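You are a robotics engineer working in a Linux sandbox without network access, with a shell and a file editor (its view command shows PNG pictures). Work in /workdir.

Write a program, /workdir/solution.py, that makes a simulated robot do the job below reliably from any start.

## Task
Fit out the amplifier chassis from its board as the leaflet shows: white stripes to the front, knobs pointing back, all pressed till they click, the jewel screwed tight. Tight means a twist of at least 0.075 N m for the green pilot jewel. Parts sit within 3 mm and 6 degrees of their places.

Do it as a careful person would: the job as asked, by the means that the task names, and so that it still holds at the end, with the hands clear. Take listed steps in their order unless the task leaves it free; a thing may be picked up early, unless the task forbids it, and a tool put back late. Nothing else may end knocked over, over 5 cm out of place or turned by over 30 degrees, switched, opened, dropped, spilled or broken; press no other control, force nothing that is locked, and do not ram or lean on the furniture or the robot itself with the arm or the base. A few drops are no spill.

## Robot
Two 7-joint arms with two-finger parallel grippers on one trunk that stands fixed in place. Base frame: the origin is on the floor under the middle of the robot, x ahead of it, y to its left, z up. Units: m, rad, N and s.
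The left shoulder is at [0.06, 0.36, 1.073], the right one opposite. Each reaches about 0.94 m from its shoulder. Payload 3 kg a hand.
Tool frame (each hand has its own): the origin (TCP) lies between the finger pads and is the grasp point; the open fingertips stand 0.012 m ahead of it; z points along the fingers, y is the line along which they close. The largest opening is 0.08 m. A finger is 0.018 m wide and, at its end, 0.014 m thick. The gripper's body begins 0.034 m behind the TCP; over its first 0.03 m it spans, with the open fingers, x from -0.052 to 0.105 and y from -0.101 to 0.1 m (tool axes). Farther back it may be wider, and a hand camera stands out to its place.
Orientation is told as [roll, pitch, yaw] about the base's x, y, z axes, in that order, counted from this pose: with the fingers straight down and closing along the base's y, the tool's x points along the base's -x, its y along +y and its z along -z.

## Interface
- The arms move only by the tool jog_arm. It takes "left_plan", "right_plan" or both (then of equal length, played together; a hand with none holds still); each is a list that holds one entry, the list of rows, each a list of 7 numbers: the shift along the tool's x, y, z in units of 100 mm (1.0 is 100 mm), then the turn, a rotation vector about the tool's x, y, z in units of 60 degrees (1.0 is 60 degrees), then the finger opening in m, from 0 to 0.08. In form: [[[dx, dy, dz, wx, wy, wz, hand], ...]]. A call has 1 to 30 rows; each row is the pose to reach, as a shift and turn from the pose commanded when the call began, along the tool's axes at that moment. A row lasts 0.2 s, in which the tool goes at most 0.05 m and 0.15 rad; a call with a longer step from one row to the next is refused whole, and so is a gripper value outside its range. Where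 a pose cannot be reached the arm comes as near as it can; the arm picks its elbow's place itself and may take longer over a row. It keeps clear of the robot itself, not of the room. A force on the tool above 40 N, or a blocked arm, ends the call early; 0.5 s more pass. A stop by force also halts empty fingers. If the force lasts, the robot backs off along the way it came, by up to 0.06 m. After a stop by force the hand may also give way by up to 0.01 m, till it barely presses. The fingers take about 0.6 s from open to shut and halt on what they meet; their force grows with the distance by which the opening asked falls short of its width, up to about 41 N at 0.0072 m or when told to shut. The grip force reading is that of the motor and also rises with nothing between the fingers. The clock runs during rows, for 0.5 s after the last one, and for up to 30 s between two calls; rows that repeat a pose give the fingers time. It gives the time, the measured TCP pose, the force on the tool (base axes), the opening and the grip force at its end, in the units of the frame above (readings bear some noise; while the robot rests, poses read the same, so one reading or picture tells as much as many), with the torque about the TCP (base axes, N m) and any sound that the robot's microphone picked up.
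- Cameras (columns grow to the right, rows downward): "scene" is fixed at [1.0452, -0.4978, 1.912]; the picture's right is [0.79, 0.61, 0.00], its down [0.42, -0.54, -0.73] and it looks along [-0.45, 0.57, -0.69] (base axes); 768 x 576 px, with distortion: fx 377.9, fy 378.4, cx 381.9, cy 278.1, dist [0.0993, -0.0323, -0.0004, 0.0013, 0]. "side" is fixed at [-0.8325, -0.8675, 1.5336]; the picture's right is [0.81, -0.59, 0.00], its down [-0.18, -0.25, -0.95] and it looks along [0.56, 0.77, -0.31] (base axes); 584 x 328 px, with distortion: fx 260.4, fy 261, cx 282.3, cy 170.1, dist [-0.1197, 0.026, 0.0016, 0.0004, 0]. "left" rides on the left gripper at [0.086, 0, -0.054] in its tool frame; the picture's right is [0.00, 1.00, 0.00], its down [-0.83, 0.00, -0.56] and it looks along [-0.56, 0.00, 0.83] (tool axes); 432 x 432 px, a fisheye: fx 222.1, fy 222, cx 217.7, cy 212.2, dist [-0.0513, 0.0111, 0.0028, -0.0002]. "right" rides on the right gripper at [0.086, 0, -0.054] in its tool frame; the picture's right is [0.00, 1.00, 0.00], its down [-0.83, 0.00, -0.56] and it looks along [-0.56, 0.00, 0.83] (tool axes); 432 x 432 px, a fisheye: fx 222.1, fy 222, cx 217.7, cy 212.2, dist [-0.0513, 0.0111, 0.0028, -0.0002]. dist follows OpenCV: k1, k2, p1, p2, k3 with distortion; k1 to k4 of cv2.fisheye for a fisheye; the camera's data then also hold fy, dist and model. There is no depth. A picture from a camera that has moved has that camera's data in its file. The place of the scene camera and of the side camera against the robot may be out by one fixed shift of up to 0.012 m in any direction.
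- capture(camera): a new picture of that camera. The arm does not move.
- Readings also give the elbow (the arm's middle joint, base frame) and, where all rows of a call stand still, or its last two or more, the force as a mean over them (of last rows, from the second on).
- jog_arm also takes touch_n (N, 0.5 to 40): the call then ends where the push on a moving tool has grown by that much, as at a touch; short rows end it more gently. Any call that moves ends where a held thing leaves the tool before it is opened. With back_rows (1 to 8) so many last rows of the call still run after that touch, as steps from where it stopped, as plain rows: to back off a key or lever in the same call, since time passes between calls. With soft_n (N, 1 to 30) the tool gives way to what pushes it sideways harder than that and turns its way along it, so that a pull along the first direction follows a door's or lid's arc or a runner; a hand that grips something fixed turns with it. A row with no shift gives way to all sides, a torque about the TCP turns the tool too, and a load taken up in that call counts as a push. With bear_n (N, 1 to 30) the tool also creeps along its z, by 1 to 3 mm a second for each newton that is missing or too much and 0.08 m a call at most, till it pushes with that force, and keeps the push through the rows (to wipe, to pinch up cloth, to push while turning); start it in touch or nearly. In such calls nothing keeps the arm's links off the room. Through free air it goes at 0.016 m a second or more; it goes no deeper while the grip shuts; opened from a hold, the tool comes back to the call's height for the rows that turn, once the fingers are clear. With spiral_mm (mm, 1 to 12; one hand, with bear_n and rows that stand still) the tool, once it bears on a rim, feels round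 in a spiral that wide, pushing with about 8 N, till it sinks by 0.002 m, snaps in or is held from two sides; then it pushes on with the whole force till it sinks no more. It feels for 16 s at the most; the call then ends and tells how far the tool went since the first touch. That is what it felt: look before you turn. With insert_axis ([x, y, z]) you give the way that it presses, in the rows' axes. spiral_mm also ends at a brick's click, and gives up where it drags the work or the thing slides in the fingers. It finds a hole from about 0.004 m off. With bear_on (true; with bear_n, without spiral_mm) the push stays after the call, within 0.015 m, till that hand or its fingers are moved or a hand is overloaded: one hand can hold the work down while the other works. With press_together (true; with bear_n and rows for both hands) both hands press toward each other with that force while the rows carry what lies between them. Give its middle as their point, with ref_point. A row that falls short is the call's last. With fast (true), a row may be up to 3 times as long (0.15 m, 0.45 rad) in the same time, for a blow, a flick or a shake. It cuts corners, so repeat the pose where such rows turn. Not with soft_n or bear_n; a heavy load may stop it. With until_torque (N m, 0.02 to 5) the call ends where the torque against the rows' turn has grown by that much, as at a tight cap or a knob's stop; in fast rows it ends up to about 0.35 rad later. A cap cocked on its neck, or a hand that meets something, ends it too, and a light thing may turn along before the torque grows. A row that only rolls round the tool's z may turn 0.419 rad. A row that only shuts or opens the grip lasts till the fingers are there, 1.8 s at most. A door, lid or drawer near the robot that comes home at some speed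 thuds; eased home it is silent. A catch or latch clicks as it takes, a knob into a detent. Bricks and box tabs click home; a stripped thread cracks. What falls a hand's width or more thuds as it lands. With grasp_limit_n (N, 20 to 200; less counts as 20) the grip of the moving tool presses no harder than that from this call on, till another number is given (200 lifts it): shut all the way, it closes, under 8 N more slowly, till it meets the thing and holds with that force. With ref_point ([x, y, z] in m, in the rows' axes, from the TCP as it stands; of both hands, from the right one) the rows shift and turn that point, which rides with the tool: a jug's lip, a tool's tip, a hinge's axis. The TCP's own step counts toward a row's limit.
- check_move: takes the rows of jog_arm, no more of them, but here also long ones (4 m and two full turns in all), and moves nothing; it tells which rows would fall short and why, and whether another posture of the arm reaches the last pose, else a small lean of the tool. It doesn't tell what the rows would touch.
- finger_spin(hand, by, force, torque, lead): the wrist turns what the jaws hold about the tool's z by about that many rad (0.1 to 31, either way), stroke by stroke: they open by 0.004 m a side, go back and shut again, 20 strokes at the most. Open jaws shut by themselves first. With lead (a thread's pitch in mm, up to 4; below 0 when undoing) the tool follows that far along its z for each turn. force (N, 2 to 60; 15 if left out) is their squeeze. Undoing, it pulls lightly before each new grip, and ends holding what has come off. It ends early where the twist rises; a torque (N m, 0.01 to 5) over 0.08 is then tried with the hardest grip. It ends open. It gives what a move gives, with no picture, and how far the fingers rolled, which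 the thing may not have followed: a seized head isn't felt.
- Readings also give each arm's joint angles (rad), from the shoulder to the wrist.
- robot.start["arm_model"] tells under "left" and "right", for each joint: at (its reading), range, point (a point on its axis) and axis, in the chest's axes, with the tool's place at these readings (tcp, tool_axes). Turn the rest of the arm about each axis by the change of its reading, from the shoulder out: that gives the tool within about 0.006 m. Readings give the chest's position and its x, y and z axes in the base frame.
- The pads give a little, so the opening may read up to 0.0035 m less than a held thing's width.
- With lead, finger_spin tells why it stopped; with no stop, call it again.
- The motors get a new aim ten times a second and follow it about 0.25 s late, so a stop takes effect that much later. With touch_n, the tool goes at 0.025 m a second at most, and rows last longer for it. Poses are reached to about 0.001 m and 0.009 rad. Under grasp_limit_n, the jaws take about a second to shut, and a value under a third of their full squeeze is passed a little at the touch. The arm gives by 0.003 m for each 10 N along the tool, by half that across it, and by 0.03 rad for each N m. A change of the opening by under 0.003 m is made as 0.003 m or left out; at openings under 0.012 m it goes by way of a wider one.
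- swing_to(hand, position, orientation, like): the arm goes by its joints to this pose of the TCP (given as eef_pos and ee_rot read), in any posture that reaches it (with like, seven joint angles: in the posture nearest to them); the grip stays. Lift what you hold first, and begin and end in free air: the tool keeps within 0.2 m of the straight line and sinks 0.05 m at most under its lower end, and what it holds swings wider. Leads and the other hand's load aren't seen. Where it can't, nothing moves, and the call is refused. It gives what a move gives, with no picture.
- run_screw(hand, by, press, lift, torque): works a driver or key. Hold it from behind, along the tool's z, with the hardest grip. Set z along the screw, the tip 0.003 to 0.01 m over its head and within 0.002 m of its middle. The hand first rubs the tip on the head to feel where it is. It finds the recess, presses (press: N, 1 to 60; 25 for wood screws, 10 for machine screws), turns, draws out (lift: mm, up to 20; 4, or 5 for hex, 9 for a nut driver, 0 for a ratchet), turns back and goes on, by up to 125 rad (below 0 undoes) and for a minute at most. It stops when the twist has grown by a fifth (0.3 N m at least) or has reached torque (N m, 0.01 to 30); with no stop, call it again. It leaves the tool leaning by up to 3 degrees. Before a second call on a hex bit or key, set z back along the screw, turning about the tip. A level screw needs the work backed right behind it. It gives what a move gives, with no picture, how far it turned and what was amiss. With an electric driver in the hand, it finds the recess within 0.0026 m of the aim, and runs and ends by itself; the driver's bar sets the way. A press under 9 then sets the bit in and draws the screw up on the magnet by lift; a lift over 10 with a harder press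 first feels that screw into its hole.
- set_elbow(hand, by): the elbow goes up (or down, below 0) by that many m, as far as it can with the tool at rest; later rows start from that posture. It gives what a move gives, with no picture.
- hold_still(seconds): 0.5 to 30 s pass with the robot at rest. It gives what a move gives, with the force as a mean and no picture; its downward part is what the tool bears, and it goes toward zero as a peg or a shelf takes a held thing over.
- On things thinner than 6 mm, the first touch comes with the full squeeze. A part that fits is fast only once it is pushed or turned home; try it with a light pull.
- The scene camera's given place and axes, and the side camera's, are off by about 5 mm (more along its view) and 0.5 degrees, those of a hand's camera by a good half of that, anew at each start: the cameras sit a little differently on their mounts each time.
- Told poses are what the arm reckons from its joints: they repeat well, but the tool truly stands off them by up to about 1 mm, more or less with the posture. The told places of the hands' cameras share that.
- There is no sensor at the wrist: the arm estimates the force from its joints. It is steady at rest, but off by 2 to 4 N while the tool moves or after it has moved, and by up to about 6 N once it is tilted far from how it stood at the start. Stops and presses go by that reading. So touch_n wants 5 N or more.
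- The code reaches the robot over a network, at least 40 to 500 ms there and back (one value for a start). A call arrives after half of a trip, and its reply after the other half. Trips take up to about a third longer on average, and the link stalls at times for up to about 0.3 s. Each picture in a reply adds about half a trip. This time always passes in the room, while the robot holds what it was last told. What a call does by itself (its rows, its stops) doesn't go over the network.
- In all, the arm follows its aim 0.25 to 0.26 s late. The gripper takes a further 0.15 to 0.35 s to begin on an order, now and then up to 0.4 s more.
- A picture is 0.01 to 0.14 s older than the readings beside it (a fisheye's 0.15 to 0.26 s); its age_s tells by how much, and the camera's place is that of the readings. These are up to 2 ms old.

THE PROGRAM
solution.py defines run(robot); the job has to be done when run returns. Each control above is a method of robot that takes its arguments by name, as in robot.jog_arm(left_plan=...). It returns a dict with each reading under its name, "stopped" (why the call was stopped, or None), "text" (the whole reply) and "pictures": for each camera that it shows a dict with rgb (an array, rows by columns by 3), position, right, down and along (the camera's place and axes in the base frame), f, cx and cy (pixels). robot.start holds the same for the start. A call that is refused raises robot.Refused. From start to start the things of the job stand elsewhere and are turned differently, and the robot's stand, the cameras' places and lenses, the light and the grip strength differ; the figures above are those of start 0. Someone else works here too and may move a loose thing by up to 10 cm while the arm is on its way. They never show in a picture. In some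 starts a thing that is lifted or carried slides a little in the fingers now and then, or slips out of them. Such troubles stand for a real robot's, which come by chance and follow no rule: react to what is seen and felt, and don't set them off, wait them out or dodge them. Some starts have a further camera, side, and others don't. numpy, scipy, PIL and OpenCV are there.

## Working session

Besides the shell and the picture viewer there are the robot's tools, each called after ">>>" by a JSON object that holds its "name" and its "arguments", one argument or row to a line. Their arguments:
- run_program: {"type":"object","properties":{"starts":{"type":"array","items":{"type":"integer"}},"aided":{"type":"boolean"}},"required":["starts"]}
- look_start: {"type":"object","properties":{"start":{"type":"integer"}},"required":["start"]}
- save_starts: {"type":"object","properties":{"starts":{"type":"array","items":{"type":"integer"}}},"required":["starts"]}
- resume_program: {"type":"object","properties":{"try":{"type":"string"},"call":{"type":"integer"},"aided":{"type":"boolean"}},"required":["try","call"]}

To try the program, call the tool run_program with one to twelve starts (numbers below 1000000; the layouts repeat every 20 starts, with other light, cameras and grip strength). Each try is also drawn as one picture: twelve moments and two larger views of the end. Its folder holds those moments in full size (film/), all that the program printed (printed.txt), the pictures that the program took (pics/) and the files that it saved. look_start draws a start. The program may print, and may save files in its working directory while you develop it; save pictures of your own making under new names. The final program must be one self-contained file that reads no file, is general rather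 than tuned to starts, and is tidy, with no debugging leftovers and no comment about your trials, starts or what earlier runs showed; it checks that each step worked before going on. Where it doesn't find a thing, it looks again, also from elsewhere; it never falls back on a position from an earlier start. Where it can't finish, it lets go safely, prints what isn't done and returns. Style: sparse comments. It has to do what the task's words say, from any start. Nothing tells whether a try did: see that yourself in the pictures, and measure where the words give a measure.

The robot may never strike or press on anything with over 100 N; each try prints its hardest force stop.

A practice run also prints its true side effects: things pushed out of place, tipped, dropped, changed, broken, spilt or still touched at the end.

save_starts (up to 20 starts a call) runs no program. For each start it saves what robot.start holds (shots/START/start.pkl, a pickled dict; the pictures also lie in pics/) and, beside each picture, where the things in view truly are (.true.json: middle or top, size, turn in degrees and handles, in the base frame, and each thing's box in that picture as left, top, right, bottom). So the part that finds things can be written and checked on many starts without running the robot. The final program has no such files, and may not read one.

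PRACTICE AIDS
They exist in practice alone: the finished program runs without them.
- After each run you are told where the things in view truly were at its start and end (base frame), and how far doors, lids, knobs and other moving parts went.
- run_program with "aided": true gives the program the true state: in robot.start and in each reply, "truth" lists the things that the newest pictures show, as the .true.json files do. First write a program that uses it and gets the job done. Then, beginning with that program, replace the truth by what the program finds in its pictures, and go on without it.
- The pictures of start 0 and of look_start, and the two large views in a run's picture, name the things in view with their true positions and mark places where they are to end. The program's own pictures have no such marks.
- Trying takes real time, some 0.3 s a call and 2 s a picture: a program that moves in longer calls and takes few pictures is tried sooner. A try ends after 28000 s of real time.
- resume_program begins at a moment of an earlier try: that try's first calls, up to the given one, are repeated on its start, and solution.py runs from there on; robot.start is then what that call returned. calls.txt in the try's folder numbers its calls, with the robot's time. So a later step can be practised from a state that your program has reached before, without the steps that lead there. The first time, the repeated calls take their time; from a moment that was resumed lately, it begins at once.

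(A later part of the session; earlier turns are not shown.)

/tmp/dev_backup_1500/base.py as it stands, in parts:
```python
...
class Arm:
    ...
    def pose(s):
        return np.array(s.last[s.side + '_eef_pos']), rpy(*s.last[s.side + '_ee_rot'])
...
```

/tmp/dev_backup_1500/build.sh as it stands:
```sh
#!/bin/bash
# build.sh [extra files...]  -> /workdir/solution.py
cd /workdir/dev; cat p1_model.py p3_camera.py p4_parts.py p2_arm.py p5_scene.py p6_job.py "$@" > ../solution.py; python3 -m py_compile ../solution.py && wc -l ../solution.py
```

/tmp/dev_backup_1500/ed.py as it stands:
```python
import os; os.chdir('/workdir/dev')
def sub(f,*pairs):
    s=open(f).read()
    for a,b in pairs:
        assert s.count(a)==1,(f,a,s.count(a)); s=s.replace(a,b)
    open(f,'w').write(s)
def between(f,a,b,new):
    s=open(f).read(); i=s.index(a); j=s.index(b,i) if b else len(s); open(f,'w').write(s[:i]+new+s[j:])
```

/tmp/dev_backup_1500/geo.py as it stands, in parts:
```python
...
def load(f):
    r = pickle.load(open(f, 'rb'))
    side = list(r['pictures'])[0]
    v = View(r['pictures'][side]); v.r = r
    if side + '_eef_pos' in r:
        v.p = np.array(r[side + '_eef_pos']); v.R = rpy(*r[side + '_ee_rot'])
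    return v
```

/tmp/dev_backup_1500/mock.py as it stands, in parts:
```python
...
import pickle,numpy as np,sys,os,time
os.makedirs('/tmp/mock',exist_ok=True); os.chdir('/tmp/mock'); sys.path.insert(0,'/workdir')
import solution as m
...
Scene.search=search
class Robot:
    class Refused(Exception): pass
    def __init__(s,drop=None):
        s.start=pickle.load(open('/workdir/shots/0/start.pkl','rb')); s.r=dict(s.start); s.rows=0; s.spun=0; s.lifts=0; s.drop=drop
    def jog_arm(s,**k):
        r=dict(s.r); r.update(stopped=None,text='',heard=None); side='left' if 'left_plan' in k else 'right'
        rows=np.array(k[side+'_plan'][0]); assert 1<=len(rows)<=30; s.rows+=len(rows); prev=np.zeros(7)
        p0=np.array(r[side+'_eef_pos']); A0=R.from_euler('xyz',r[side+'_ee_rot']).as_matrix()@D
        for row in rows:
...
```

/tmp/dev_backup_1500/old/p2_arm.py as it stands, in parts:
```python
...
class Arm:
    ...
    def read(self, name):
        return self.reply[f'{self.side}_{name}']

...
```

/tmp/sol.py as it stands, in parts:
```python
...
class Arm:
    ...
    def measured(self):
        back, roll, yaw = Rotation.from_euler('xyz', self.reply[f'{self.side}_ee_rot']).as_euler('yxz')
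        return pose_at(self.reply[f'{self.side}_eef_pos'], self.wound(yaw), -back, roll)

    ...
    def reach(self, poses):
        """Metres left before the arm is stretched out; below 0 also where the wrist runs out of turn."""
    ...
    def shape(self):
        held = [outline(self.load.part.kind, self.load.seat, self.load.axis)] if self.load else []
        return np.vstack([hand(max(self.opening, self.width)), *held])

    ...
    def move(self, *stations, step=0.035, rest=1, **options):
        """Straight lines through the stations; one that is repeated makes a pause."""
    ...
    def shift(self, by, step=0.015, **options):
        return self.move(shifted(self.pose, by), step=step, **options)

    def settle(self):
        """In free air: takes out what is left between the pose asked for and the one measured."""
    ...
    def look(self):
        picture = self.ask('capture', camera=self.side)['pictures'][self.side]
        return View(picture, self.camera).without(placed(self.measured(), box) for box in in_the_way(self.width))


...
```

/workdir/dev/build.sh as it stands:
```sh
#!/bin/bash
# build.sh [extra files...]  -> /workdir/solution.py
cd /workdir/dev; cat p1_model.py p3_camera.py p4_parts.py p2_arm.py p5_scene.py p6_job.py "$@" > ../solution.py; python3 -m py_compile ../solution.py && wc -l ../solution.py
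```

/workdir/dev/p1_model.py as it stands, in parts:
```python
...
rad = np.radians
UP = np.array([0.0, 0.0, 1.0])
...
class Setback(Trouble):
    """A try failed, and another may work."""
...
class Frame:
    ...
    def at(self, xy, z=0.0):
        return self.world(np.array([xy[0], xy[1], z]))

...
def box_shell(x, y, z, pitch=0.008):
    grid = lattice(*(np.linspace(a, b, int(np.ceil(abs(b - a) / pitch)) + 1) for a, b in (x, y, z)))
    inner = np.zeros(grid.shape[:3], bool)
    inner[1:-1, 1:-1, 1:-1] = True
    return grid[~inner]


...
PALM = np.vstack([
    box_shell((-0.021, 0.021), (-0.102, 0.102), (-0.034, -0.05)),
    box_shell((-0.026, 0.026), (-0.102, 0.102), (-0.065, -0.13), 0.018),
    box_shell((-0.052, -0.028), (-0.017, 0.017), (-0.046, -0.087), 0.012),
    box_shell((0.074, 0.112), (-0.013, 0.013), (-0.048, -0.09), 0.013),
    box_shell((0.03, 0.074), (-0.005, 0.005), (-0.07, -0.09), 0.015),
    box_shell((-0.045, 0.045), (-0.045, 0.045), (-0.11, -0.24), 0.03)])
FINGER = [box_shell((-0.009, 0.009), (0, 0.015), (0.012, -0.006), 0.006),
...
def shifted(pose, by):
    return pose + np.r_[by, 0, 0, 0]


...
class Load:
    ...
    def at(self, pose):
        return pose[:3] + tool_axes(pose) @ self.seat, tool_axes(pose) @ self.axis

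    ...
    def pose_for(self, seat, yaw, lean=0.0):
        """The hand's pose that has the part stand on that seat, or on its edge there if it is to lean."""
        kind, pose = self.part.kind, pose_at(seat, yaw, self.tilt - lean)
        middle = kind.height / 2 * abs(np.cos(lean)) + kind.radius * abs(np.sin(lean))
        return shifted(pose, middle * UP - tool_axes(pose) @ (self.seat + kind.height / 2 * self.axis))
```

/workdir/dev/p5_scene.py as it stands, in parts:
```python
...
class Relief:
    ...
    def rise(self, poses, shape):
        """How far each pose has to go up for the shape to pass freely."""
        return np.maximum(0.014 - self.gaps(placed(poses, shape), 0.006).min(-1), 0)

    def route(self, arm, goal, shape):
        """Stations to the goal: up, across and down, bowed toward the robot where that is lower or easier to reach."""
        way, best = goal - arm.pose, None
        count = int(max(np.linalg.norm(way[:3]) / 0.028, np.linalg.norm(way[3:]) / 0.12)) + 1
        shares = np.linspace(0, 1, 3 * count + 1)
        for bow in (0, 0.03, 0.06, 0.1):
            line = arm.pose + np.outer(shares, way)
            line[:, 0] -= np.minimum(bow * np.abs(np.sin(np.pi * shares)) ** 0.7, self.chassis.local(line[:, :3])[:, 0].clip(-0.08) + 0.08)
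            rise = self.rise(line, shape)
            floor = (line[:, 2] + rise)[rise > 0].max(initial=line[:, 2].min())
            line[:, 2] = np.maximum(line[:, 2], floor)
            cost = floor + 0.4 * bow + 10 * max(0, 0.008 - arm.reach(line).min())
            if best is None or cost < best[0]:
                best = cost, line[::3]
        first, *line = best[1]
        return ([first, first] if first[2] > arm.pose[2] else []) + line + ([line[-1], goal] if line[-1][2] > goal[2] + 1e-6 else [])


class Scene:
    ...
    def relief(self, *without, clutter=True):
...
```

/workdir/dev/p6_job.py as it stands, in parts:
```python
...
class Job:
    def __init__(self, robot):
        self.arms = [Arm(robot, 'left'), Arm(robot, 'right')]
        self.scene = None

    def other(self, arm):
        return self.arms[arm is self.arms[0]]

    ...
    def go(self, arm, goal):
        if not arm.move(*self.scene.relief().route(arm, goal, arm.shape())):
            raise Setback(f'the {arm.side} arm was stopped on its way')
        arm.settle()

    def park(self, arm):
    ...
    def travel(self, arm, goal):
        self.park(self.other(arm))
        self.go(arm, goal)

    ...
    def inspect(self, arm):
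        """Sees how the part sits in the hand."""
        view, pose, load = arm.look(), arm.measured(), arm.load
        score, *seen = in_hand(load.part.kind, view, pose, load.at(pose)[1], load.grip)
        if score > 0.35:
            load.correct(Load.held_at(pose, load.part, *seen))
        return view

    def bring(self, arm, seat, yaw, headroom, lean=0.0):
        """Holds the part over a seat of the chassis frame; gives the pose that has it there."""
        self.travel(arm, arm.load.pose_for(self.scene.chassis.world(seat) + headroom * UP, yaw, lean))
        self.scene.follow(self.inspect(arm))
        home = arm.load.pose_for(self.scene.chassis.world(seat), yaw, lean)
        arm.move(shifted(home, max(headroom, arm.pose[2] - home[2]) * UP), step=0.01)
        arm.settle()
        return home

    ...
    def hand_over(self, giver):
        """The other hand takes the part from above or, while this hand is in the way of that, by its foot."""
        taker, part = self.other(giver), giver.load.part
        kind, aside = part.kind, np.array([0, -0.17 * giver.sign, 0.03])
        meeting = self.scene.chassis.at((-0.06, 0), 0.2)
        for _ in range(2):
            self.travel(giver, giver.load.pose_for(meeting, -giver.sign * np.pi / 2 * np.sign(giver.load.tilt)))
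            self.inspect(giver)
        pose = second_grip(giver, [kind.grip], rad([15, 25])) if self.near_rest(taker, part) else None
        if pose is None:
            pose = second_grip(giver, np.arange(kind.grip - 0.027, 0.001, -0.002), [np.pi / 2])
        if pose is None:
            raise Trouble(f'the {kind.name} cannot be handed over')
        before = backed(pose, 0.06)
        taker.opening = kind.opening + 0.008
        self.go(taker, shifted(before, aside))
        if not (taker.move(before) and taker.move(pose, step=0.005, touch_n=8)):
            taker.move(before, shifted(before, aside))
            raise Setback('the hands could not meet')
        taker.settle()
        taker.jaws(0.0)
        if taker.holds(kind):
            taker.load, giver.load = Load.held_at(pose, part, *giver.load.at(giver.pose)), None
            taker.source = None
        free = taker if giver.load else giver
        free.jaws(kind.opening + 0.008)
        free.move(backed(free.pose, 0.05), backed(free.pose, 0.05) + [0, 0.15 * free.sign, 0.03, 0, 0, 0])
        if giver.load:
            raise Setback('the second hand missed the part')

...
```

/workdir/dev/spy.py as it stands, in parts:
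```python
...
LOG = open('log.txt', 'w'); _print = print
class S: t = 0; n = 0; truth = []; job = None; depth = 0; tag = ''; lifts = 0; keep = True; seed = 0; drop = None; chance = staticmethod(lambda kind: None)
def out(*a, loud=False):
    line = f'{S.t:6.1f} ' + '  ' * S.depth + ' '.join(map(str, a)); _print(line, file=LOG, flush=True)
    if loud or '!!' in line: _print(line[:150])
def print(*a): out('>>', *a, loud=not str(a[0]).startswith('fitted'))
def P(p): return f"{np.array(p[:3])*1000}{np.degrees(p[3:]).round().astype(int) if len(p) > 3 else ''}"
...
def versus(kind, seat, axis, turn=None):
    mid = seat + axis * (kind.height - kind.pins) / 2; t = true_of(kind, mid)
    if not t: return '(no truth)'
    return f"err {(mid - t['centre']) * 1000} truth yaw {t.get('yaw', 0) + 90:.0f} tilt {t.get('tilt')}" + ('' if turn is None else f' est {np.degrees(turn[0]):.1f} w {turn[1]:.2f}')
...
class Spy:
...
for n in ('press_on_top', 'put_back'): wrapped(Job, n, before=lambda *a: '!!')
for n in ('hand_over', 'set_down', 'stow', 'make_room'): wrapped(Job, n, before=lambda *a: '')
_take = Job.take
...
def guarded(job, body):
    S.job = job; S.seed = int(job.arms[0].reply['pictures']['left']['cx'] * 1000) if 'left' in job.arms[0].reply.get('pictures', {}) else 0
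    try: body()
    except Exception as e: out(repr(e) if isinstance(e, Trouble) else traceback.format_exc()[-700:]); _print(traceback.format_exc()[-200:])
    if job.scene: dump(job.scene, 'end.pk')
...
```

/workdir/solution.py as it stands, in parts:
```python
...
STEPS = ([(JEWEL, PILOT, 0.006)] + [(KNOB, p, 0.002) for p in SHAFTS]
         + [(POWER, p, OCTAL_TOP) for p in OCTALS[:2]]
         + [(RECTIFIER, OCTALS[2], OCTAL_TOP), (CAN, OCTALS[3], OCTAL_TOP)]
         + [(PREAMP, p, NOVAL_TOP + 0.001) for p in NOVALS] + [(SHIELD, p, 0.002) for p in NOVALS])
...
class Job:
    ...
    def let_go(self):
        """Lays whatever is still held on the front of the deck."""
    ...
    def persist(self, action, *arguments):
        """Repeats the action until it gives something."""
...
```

View /tmp/m1.png

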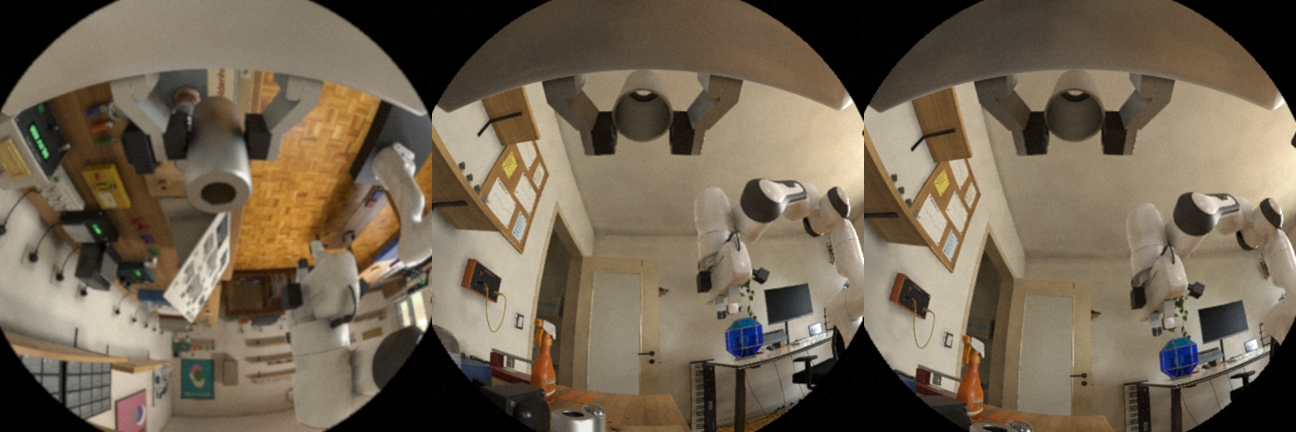

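View /workdir/runs/024_start12/film.png

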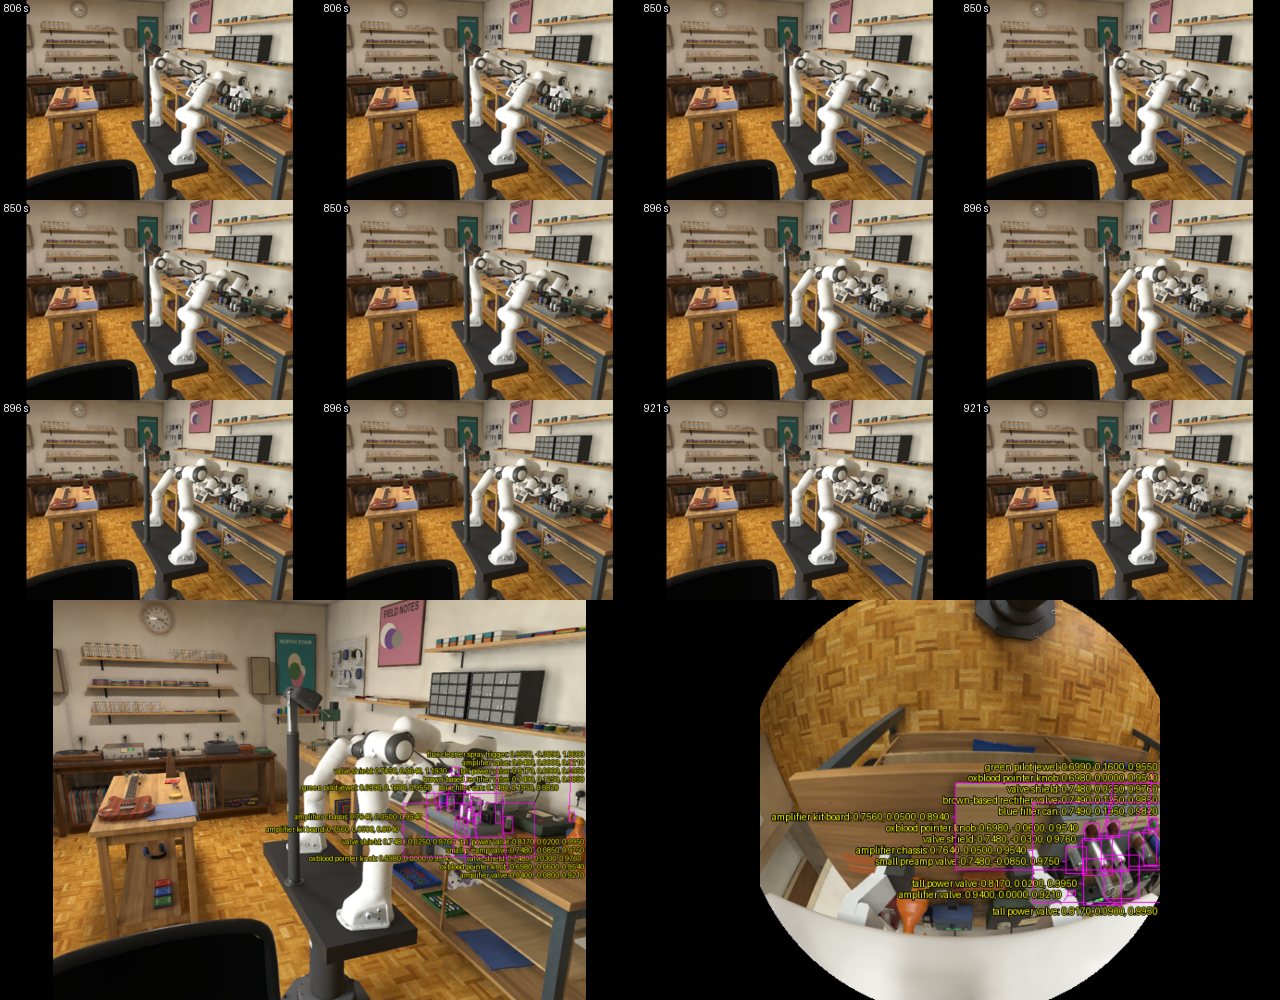

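```bash
cd /workdir/dev; python3 - <<'E'
from ed import *
sub('p1_model.py',("    box_shell((-0.045, 0.045), (-0.045, 0.045), (-0.11, -0.24), 0.03)])","    box_shell((-0.045, 0.045), (-0.045, 0.045), (-0.11, -0.14), 0.03),\n    box_shell((-0.055, 0.055), (-0.05, 0.05), (-0.16, -0.28), 0.03)])"))
sub('p6_job.py',("""        self.scene = None

""","""        self.scene = None
        self.stops = 0

"""),
("""        if not arm.move(*self.scene.relief().route(arm, goal, arm.shape())):
            raise Setback(f'the {arm.side} arm was stopped on its way')
        arm.settle()
""","""        relief = self.scene.relief()
        goal = shifted(goal, relief.rise(goal, PALM) * UP)
        if not arm.move(*relief.route(arm, goal, arm.shape())):
            self.stops += bool(arm.reply['stopped'])
            arm.shift(0.04 * UP)
            raise (Setback if self.stops < 3 else Trouble)(f'the {arm.side} arm was stopped on its way')
        arm.settle()
"""),
("""        meeting = self.scene.chassis.at((-0.06, 0), 0.2)
        for _ in range(2):
            self.travel(giver, giver.load.pose_for(meeting, -giver.sign * np.pi / 2 * np.sign(giver.load.tilt)))
            self.inspect(giver)
""","""        meeting = self.scene.chassis.at((-0.105, -0.05 * giver.sign), 0.135)
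        self.travel(giver, giver.load.pose_for(meeting, -giver.sign * np.pi / 2 * np.sign(giver.load.tilt)))
"""),
("""        arm.move(shifted(home, max(headroom, arm.pose[2] - home[2]) * UP), step=0.01)
""","""        arm.move(shifted(home, max(headroom, arm.pose[2] - home[2], self.scene.relief().rise(home, PALM)) * UP), step=0.01)
"""))
sub('spy.py',("for n in ('hand_over', 'set_down',","def held(j):\n    a = next(a for a in j.arms if a.load); a.look(); return f'{a.side} tilt {np.degrees(a.load.tilt):.0f} grip {a.load.grip * 1000:.1f} off {a.load.offset * 1000:.1f} ' + versus(a.load.part.kind, *a.load.at(a.measured()))\nwrapped(Job, 'hand_over', before=lambda j, g: held(j), after=lambda r, j, g: held(j))\nfor n in ('set_down',"))
E
./build.sh spy.py exp.py
```

```text
1665 ../solution.py
```

>>> {"name": "resume_program", "arguments": {
  "try": "019_start12",
  "call": 353,
  "aided": true
}}

```text
start 12: the program ran to its end; ended at 873 s after 48 calls; force stops 0; side effects: va shield2 is still touched; picture: runs/025_start12/film.png
truly, at the start (base frame, m): blue filter can middle [0.75, 0.365, 0.934], turned -65.0 degrees; brown-based rectifier valve middle [0.75, 0.29, 0.937], turned -120.0 degrees; tall power valve middle [0.825, 0.29, 0.947], turned -75.0 degrees; tall power valve middle [0.825, 0.365, 0.947], turned -110.0 degrees; small preamp valve middle [0.825, -0.172, 0.924], turned -90.0 degrees; small preamp valve middle [0.825, -0.227, 0.924], turned -90.0 degrees; small preamp valve middle [0.825, -0.282, 0.924], turned -90.0 degrees; valve shield middle [0.75, -0.172, 0.926], turned -90.0 degrees; valve shield middle [0.75, -0.227, 0.926], turned -90.0 degrees; valve shield middle [0.75, -0.282, 0.926], turned -90.0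 degrees; oxblood pointer knob middle [0.68, 0.29, 0.904], turned -50.0 degrees; oxblood pointer knob middle [0.68, 0.365, 0.904], turned -115.0 degrees; green pilot jewel middle [0.68, -0.225, 0.903], turned -90.0 degrees; amplifier chassis middle [0.763, 0.05, 0.954], turned -90.0 degrees; amplifier kit board middle [0.755, 0.05, 0.894], turned -90.0 degrees
truly, at the end (base frame, m): blue filter can middle [0.747, 0.195, 0.982], turned -91.0 degrees; brown-based rectifier valve middle [0.747, 0.125, 0.985], turned -90.0 degrees; tall power valve middle [0.816, 0.09, 0.995], turned -88.0 degrees; tall power valve middle [0.816, 0.02, 0.995], turned -89.0 degrees; small preamp valve middle [0.748, 0.025, 0.975], turned -97.0 degrees; small preamp valve middle [0.748, -0.029, 0.975], turned -31.0 degrees; small preamp valve middle [0.747, -0.085, 0.975], turned -91.0 degrees; valve shield middle [0.747, 0.025, 0.976], turned -102.0 degrees; valve shield middle [0.747, -0.03, 0.976], turned -11.0 degrees; valve shield middle [0.698, -0.165, 1.1], turned 121.0 degrees; oxblood pointer knob middle [0.697, 0.0, 0.954], turned -93.0 degrees; oxblood pointer knob middle [0.697, -0.06, 0.954], turned -90.0 degrees; green pilot jewel middle [0.697, 0.16, 0.955], turned -136.0 degrees; amplifier chassis middle [0.763, 0.05, 0.954], turned -90.0 degrees; amplifier kit board middle [0.755, 0.05, 0.894], turned -90.0 degrees; pedal enclosure middle [0.925, -0.24, 0.895], turned -180.0 degrees
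truly, parts that move: flux cleaner spray trigger turns from 0 (shut) to 20 (open) degrees: -0 at the start, -0 to -0 on the way, -0 at the end
ow 1: th !!
 857.7   . r {} [ 726.5 -194.  1077.5] [-0.7, 0.8, -3.4] 0.0269 right hand out of reach, approached as far as the arm can: row 1 (row 1: th !!
 857.7 >> the right arm was stopped on its way; trying again
 859.2   . r {} [ 725.2 -192.3 1077.7] [-0.2, 0.8, -3.0] 0.0269 right hand out of reach, approached as far as the arm can: row 1 (row 1: th !!
 860.2   . r {} [ 723.7 -193.  1083.2] [-0.8, -0.7, -2.4] 0.0269 right hand out of reach, approached as far as the arm can: row 1 (row 1: th !!
 860.2 >> the right arm was stopped on its way; trying again
 861.7   . r {} [ 721.5 -189.8 1083.3] [-0.1, 0.0, -1.5] 0.0269 right hand out of reach, approached as far as the arm can: row 1 (row 1: th !!
 862.6   . r {} [ 719.7 -190.5 1089.2] [0.1, -0.2, -2.5] 0.0269 right hand out of reach, approached as far as the arm can: row 1 (row 1: th !!
 862.6 >> the right arm was stopped on its way; trying again
 864.0   . r {} [ 717.8 -187.  1088.4] [-1.3, -0.3, -1.8] 0.0269 right hand out of reach, approached as far as the arm can: row 1 (row 1: th !!
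 865.4   . r {} [ 715.6 -187.2 1094.7] [-0.7, 0.9, -0.7] 0.0269 right hand out of reach, approached as far as the arm can: row 1 (row 1: th !!
 865.4 >> the right arm was stopped on its way; trying again
 866.8   . r {} [ 714.  -183.1 1093.9] [1.0, 0.7, -0.7] 0.0269 right hand out of reach, approached as far as the arm can: row 1 (row 1: th !!
 867.8   . r {} [ 712.3 -183.9 1099.3] [0.1, 1.3, -2.8] 0.0269 right hand out of reach, approached as far as the arm can: row 1 (row 1: th !!
 867.8 >> the right arm was stopped on its way; trying again
 869.2   . r {} [ 708.3 -174.8 1099.5] [-1.0, 0.1, -1.9] 0.0269 right hand out of reach, approached as far as the arm can: row 1 (row 1: th !!
 870.4   . r {} [ 706.9 -175.7 1105.5] [-1.5, 0.4, -1.8] 0.0269 right hand out of reach, approached as far as the arm can: row 1 (row 1: th !!
 870.4 >> the right arm was stopped on its way; trying again
 872.1   . r {} [ 702.9 -166.4 1104. ] [-0.5, -0.3, -1.5] 0.0269 right hand out of reach, approached as far as the arm can: row 1 (row 1: th !!
 873.0   . r {} [ 701.7 -167.4 1109.4] [-0.1, 0.0, -2.2] 0.0269 right hand out of reach, approached as far as the arm can: row 1 (row 1: th !!
 873.0 >> the right arm was stopped on its way; trying again
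r)
    ~~~~~~~~~~~^^^^^^^^^^^^^^^^^^^^^^^^^^^^^^^^^^^^^^^^^^^^^^^^^^^^
  File "solution.py", line 1517, in persist
    raise Trouble('too many tries failed')
<run_path>.Trouble: too many tries failed
```

```bash
cd /workdir; dev/lg 025_start12 | head -40
```

```text
825.5 check #3 (0s) strayed [('shield', 'err [-10. 29. 22.] truth yaw 174 tilt 90')]
825.5 search ['shield']
825.5 found shield [ 790.2 -258.7 909.8] [-1.0, -0.0, -0.0] err [-0.8 0.3 0.8] truth yaw 174 tilt 90
825.5 search #3 (6s) missing []
825.5 seek #3 (7s) FALLEN [('valveshi', [760, -259, 909], 90, 84)]
825.5 pick_fallen !! shield [ 790.2 -258.7 909.8] [-1.0, -0.0, -0.0]
836.6 take shield #3 [ 759.7 -259.1 918.6][ 0 -10 3] err [-0.8 0.3 0.8] truth yaw 174 tilt 90
843.4 hand_over right tilt -100 grip 30.4 off 8.9 err [-0.4 -0.1 0.7] truth yaw 182 tilt 90
846.6 . r {} [ 743. -203.1 1046.8] [0.1, -0.4, -2.0] 0.0269 right hand out of reach, approached as far as the arm can: row 9 (row 9: th !!
847.6 . r {} [ 740.3 -203.5 1052.5] [-0.7, 0.4, -2.1] 0.0269 right hand out of reach, approached as far as the arm can: row 1 (row 1: th !!
847.6 >> the right arm was stopped on its way; trying again
847.6 hand_over right tilt -100 grip 30.4 off 8.9 err [-1.3 0.5 1.1] truth yaw 208 tilt 75
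849.0 . r {} [ 739.5 -200.8 1052.7] [-1.0, -0.1, -2.4] 0.0269 right hand out of reach, approached as far as the arm can: row 1 (row 1: th !!
850.0 . r {} [ 737.8 -201.4 1059.5] [0.3, 0.4, -1.8] 0.0269 right hand out of reach, approached as far as the arm can: row 1 (row 1: th !!
850.0 >> the right arm was stopped on its way; trying again
850.0 hand_over right tilt -100 grip 30.4 off 8.9 err [-0.9 -0.3 1.1] truth yaw 208 tilt 75
851.5 . r {} [ 736.4 -199.8 1059.7] [-0.1, 0.0, -1.7] 0.0269 right hand out of reach, approached as far as the arm can: row 1 (row 1: th !!
852.6 . r {} [ 734.5 -199.8 1066.1] [-0.5, 1.0, -1.9] 0.0269 right hand out of reach, approached as far as the arm can: row 1 (row 1: th !!
852.6 >> the right arm was stopped on its way; trying again
852.6 hand_over right tilt -100 grip 30.4 off 8.9 err [-1.2 0.3 0.7] truth yaw 208 tilt 74
854.2 . r {} [ 732.5 -195.9 1066.5] [-0.2, 0.2, -2.0] 0.0269 right hand out of reach, approached as far as the arm can: row 1 (row 1: th !!
855.2 . r {} [ 731.3 -197.2 1071.3] [0.2, 0.4, -1.5] 0.0269 right hand out of reach, approached as far as the arm can: row 1 (row 1: th !!
855.2 >> the right arm was stopped on its way; trying again
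855.2 hand_over right tilt -100 grip 30.4 off 8.9 err [-0.5 0. 1. ] truth yaw 208 tilt 74
856.8 . r {} [ 728.9 -194.2 1071.9] [-0.5, 0.7, -1.2] 0.0269 right hand out of reach, approached as far as the arm can: row 1 (row 1: th !!
857.7 . r {} [ 726.5 -194. 1077.5] [-0.7, 0.8, -3.4] 0.0269 right hand out of reach, approached as far as the arm can: row 1 (row 1: th !!
857.7 >> the right arm was stopped on its way; trying again
857.7 hand_over right tilt -100 grip 30.4 off 8.9 err [-0.4 0.3 1.2] truth yaw 209 tilt 73
859.2 . r {} [ 725.2 -192.3 1077.7] [-0.2, 0.8, -3.0] 0.0269 right hand out of reach, approached as far as the arm can: row 1 (row 1: th !!
860.2 . r {} [ 723.7 -193. 1083.2] [-0.8, -0.7, -2.4] 0.0269 right hand out of reach, approached as far as the arm can: row 1 (row 1: th !!
860.2 >> the right arm was stopped on its way; trying again
860.2 hand_over right tilt -100 grip 30.4 off 8.9 err [-0.3 0.3 0.9] truth yaw 209 tilt 72
861.7 . r {} [ 721.5 -189.8 1083.3] [-0.1, 0.0, -1.5] 0.0269 right hand out of reach, approached as far as the arm can: row 1 (row 1: th !!
862.6 . r {} [ 719.7 -190.5 1089.2] [0.1, -0.2, -2.5] 0.0269 right hand out of reach, approached as far as the arm can: row 1 (row 1: th !!
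862.6 >> the right arm was stopped on its way; trying again
862.6 hand_over right tilt -100 grip 30.4 off 8.9 err [-0.4 -0.1 1. ] truth yaw 210 tilt 71
864.0 . r {} [ 717.8 -187. 1088.4] [-1.3, -0.3, -1.8] 0.0269 right hand out of reach, approached as far as the arm can: row 1 (row 1: th !!
865.4 . r {} [ 715.6 -187.2 1094.7] [-0.7, 0.9, -0.7] 0.0269 right hand out of reach, approached as far as the arm can: row 1 (row 1: th !!
865.4 >> the right arm was stopped on its way; trying again
865.4 hand_over right tilt -100 grip 30.4 off 8.9 err [-0.6 0.3 1.5] truth yaw 210 tilt 70
```

```bash
cd /workdir/dev; python3 - <<'E'
from ed import *
sub('p5_scene.py',("""        for bow in (0, 0.03, 0.06, 0.1):
            line = arm.pose + np.outer(shares, way)
""","""        paces = [shares, shares ** 3, 1 - (1 - shares) ** 3][:3 if abs(way[4]) > rad(30) else 1]
        for bow, pace in product((0, 0.03, 0.06, 0.1), paces):
            line = arm.pose + np.outer(shares, way)
            line[:, 4] = arm.pose[4] + pace * way[4]
"""),
("cost = floor + 0.4 * bow + 10 * max(0, 0.008 - arm.reach(line).min())","cost = floor + 0.4 * bow + 10 * max(0, 0.012 - arm.reach(line[1:]).min()) + (0.008 - arm.reach(line)).clip(0).mean()"))
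sub('p6_job.py',("""        relief = self.scene.relief()
        goal = shifted(goal, relief.rise(goal, PALM) * UP)
""","""        relief, origin = self.scene.relief(), arm.pose
        goal = shifted(goal, relief.rise(goal, PALM) * UP)
"""),
("""            self.stops += bool(arm.reply['stopped'])
            arm.shift(0.04 * UP)
            raise (Setback if self.stops < 3 else Trouble)""","""            self.stops += 1
            arm.move(*relief.route(arm, origin, arm.shape()), step=0.015)
            raise (Setback if self.stops < 4 else Trouble)"""))
sub('spy.py',("    if loud or '!!' in line: _print(line[:150])","    if (loud or '!!' in line) and S.loud < 14: S.loud += 1; _print(' '.join(line.split())[:120])"),("class S: t = 0;","class S: loud = 0; t = 0;"))
E
./build.sh spy.py exp.py
```

```text
1667 ../solution.py
```

>>> {"name": "resume_program", "arguments": {
  "try": "019_start12",
  "call": 353,
  "aided": true
}}

```text
start 12: the program ran to its end; ended at 902 s after 45 calls; force stops 0; side effects: va shield2 is still touched; picture: runs/026_start12/film.png
truly, at the start (base frame, m): blue filter can middle [0.75, 0.365, 0.934], turned -65.0 degrees; brown-based rectifier valve middle [0.75, 0.29, 0.937], turned -120.0 degrees; tall power valve middle [0.825, 0.29, 0.947], turned -75.0 degrees; tall power valve middle [0.825, 0.365, 0.947], turned -110.0 degrees; small preamp valve middle [0.825, -0.172, 0.924], turned -90.0 degrees; small preamp valve middle [0.825, -0.227, 0.924], turned -90.0 degrees; small preamp valve middle [0.825, -0.282, 0.924], turned -90.0 degrees; valve shield middle [0.75, -0.172, 0.926], turned -90.0 degrees; valve shield middle [0.75, -0.227, 0.926], turned -90.0 degrees; valve shield middle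 [0.75, -0.282, 0.926], turned -90.0 degrees; oxblood pointer knob middle [0.68, 0.29, 0.904], turned -50.0 degrees; oxblood pointer knob middle [0.68, 0.365, 0.904], turned -115.0 degrees; green pilot jewel middle [0.68, -0.225, 0.903], turned -90.0 degrees; amplifier chassis middle [0.763, 0.05, 0.954], turned -90.0 degrees; amplifier kit board middle [0.755, 0.05, 0.894], turned -90.0 degrees
truly, at the end (base frame, m): blue filter can middle [0.747, 0.195, 0.982], turned -91.0 degrees; brown-based rectifier valve middle [0.747, 0.125, 0.985], turned -90.0 degrees; tall power valve middle [0.816, 0.09, 0.995], turned -88.0 degrees; tall power valve middle [0.816, 0.02, 0.995], turned -89.0 degrees; small preamp valve middle [0.748, 0.025, 0.975], turned -97.0 degrees; small preamp valve middle [0.748, -0.029, 0.975], turned -31.0 degrees; small preamp valve middle [0.747, -0.085, 0.975], turned -91.0 degrees; valve shield middle [0.747, 0.025, 0.976], turned -102.0 degrees; valve shield middle [0.747, -0.03, 0.976], turned -11.0 degrees; valve shield middle [0.66, 0.001, 1.11], turned 125.0 degrees; oxblood pointer knob middle [0.697, 0.0, 0.954], turned -93.0 degrees; oxblood pointer knob middle [0.697, -0.06, 0.954], turned -90.0 degrees; green pilot jewel middle [0.697, 0.16, 0.955], turned -136.0 degrees; amplifier chassis middle [0.763, 0.05, 0.954], turned -90.0 degrees; amplifier kit board middle [0.755, 0.05, 0.894], turned -90.0 degrees; amplifier valve middle [0.94, 0.0, 0.921], turned -180.0 degrees
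truly, parts that move: flux cleaner spray trigger turns from 0 (shut) to 20 (open) degrees: -0 at the start, -0 to -0 on the way, -0 at the end; power supply voltage selector turns from 0 (shut) to 270 (open) degrees: 0 at the start, 0 to 0 on the way, 0 at the end
828.0 pick_fallen !! shield [ 797.7 -250.4 911.3] [-0.99, -0.16, -0.05]
^^^^^^^^^^^^^^
  File "solution.py", line 1598, in g
    if before: out(name, before(*a, **k))
                         ~~~~~~^^^^^^^^^
TypeError: <lambda>() got an unexpected keyword argument 'lean'
```

```bash
cd /workdir; dev/lg 026_start12 | head -34
```

```text
828.0 check #3 (0s) strayed [('shield', 'err [-17. 25. 22.] truth yaw 8 tilt 90')]
828.0 search ['shield']
828.0 found shield [ 797.7 -250.4 911.3] [-0.99, -0.16, -0.05] err [ 0.1 -0.2 0.6] truth yaw 8 tilt 90
828.0 search #3 (6s) missing []
828.0 seek #3 (6s) FALLEN [('valveshi', [767, -255, 909], 90, -82)]
828.0 pick_fallen !! shield [ 797.7 -250.4 911.3] [-0.99, -0.16, -0.05]
838.1 take shield #3 [ 766.1 -255.2 918.6][ 9 0 -1] err [ 0.1 -0.2 0.6] truth yaw 8 tilt 90
844.5 hand_over right tilt -93 grip 31.5 off 9.0 err [0.7 0.1 0.3] truth yaw 8 tilt 90
872.8 hand_over #5 (1s) left tilt 90 grip 3.0 off 0.0 err [-1.1 -1. -0.2] truth yaw 215 tilt 3
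872.8 hand_over left tilt 90 grip 3.0 off 0.0 err [-1.1 -1. -0.2] truth yaw 215 tilt 3
901.3 hand_over #7 (1s) right tilt 15 grip 52.0 off 0.0 err [ 0.2 -0.9 -0.7] truth yaw 215 tilt 3
901.3 stow 
901.3 y([*NOVALS[2], 0.002])); job.persist(job.stand_clear)
~~~~~~~~~~~^^^^^^^^^^^^^^^^^^^^^^^^^^^^^^^^^^^^^^^^^^^^^^^^^^^^
File "solution.py", line 1514, in persist
self.empty_hands()
~~~~~~~~~~~~~~~~^^
File "solution.py", line 1497, in empty_hands
self.stow(arm)
~~~~~~~~~^^^^^
File "solution.py", line 1600, in g
try: r = f(*a, **k)
~^^^^^^^^^
File "solution.py", line 1446, in stow
self.set_down(arm, rest, yaw, lean=lean)
~~~~~~~~~~~~~^^^^^^^^^^^^^^^^^^^^^^^^^^^
File "solution.py", line 1598, in g
if before: out(name, before(*a, **k))
~~~~~~^^^^^^^^^
TypeError: <lambda>() got an unexpected keyword argument 'lean'
```

```bash
cd /workdir/dev; df -h /workdir | tail -1; sed -i "s/wrapped(Job, n, before=lambda \*a: '')/wrapped(Job, n, before=lambda *a, **k: '')/" spy.py; cat > drops.py <<'E'


CHANCE, MOST = 0.3, 4
def run(robot):
    job = Job(Spy(robot))
    def body():
        rng = np.random.default_rng(S.seed); left = [MOST]
        def chance(kind):
            if left[0] and any(a.load and a.source is not None for a in job.arms) and rng.random() < CHANCE:
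                left[0] -= 1; return rng.uniform(0.06, 0.14)
        S.chance = chance
        job.persist(job.survey)
        for kind, place, height in STEPS:
            try: job.persist(job.advance, kind, np.array([*place, height])); print('fitted', kind.name)
            except Trouble as t:
                print('FAILED', t); job.stops = 0; job.let_go()
        job.persist(job.stand_clear)
    guarded(job, body)
E
sed -i "s/loud=not str(a\[0\]).startswith('fitted'))/loud=str(a[0]).startswith('FAILED') or 'not done' in str(a[0]))/; s/if (loud or '!!' in line) and S.loud < 14/if loud and S.loud < 5/" spy.py; ./build.sh spy.py drops.py; cd /workdir; sed -i "s/^class Robot:/class Robot:/" dev/mock.py; python3 - <<'E'
import re
s=open('/workdir/solution.py').read().replace('CHANCE, MOST = 0.3, 4','CHANCE, MOST = 0.0, 4'); open('/tmp/solution.py','w').write(s)
E
sed "s#sys.path.insert(0,'/workdir')#sys.path.insert(0,'/tmp')#" dev/mock.py > /tmp/mock2.py; python3 /tmp/mock2.py "(11,(0.70,-0.3,0.9055),(1,0,0))" | tail -3; grep -v -E 'look_round|\. [lr] ' /tmp/mock/log.txt | grep -A22 pick_fallen | cut -c1-150 | head -30; tail -2 /tmp/mock/log.txt
```

```text
/dev/vda        252G  2.9G   79G   4% /
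1671 ../solution.py
 265.0 pick_fallen !! preamp valve [ 700.  -300.   905.5] [1.0, 0.0, 0.0]
 265.0   make_room 
 267.4     take shield #65 [ 750. -282.  947.][-40   0   0] (no truth)
 270.2     set_down 
 273.8         inspect #66 (0s) tilt -0.0 grip 52.0 (no truth)
 274.2       bring #66 (0s) home [697.  45. 995.][0 0 0] chassis [765.  50. 943.] 0.00
 276.4 pick_fallen !! preamp valve [ 700.  -300.   905.5] [1.0, 0.0, 0.0]
 280.2   take preamp valve #66 [ 728.  -300.   905.5][ 0  0 20] (no truth)
 283.4 hand_over right tilt 90 grip 28.0 off 0.0 (no truth)
 299.0 hand_over #68 (0s) left tilt 90 grip 1.0 off 0.0 (no truth)
 299.0 hand_over left tilt 90 grip 1.0 off 0.0 (no truth)
 312.8 hand_over #70 (0s) right tilt 15 grip 32.0 off 0.0 (no truth)
 312.8 stow 
 312.8   set_down 
 320.4       inspect #71 (0s) tilt 15.0 grip 32.0 (no truth)
 320.8     bring #71 (0s) home [ 825. -282.  937.][ 0 15  0] chassis [765.  50. 943.] 0.00
 323.4 plan #71 (0s) preamp valve [ 825. -282.  905.] right take/put/tilt/turn [0. 0. 0. 0.] rest None mark 0 0.00
 324.2 take preamp valve #72 [ 825. -282.  937.][0 0 0] (no truth)
 330.0   inspect #73 (0s) tilt -0.0 grip 32.0 (no truth)
 330.4 bring #73 (0s) home [747. -85. 988.][0 0 0] chassis [765.  50. 943.] 0.00
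 331.2 >>    snap preamp valve -20.0 1.0
 337.6 confirm #74 (0s) preamp valve (no truth)
 337.6 >> fitted preamp valve
 337.6 plan #74 (0s) shield [697.  45. 943.] left take/put/tilt/turn [ 0. 35.  0. 35.] rest None mark 0 0.00
 342.4 take shield #75 [697.  45. 995.][0 0 0] (no truth)
 347.4   inspect #76 (0s) tilt -0.0 grip 52.0 (no truth)
 347.8 bring #76 (0s) home [747.  25. 997.][35  0  0] chassis [765.  50. 943.] 0.00
 351.2 >>    snap shield 75.0 1.0
 357.6 confirm #77 (0s) shield (no truth)
 399.2 . r {} [ 550. -300. 1123.] [0.0, 0.0, 0.0] 0.041  
 399.2 >> 1996 rows 12 clicked/tmp/solution.py:751: UserWarning: Gimbal lock detected. Setting third angle to zero since it is not possible to uniquely determine all angles.
  return getattr(self.robot, control)(**arguments)
```

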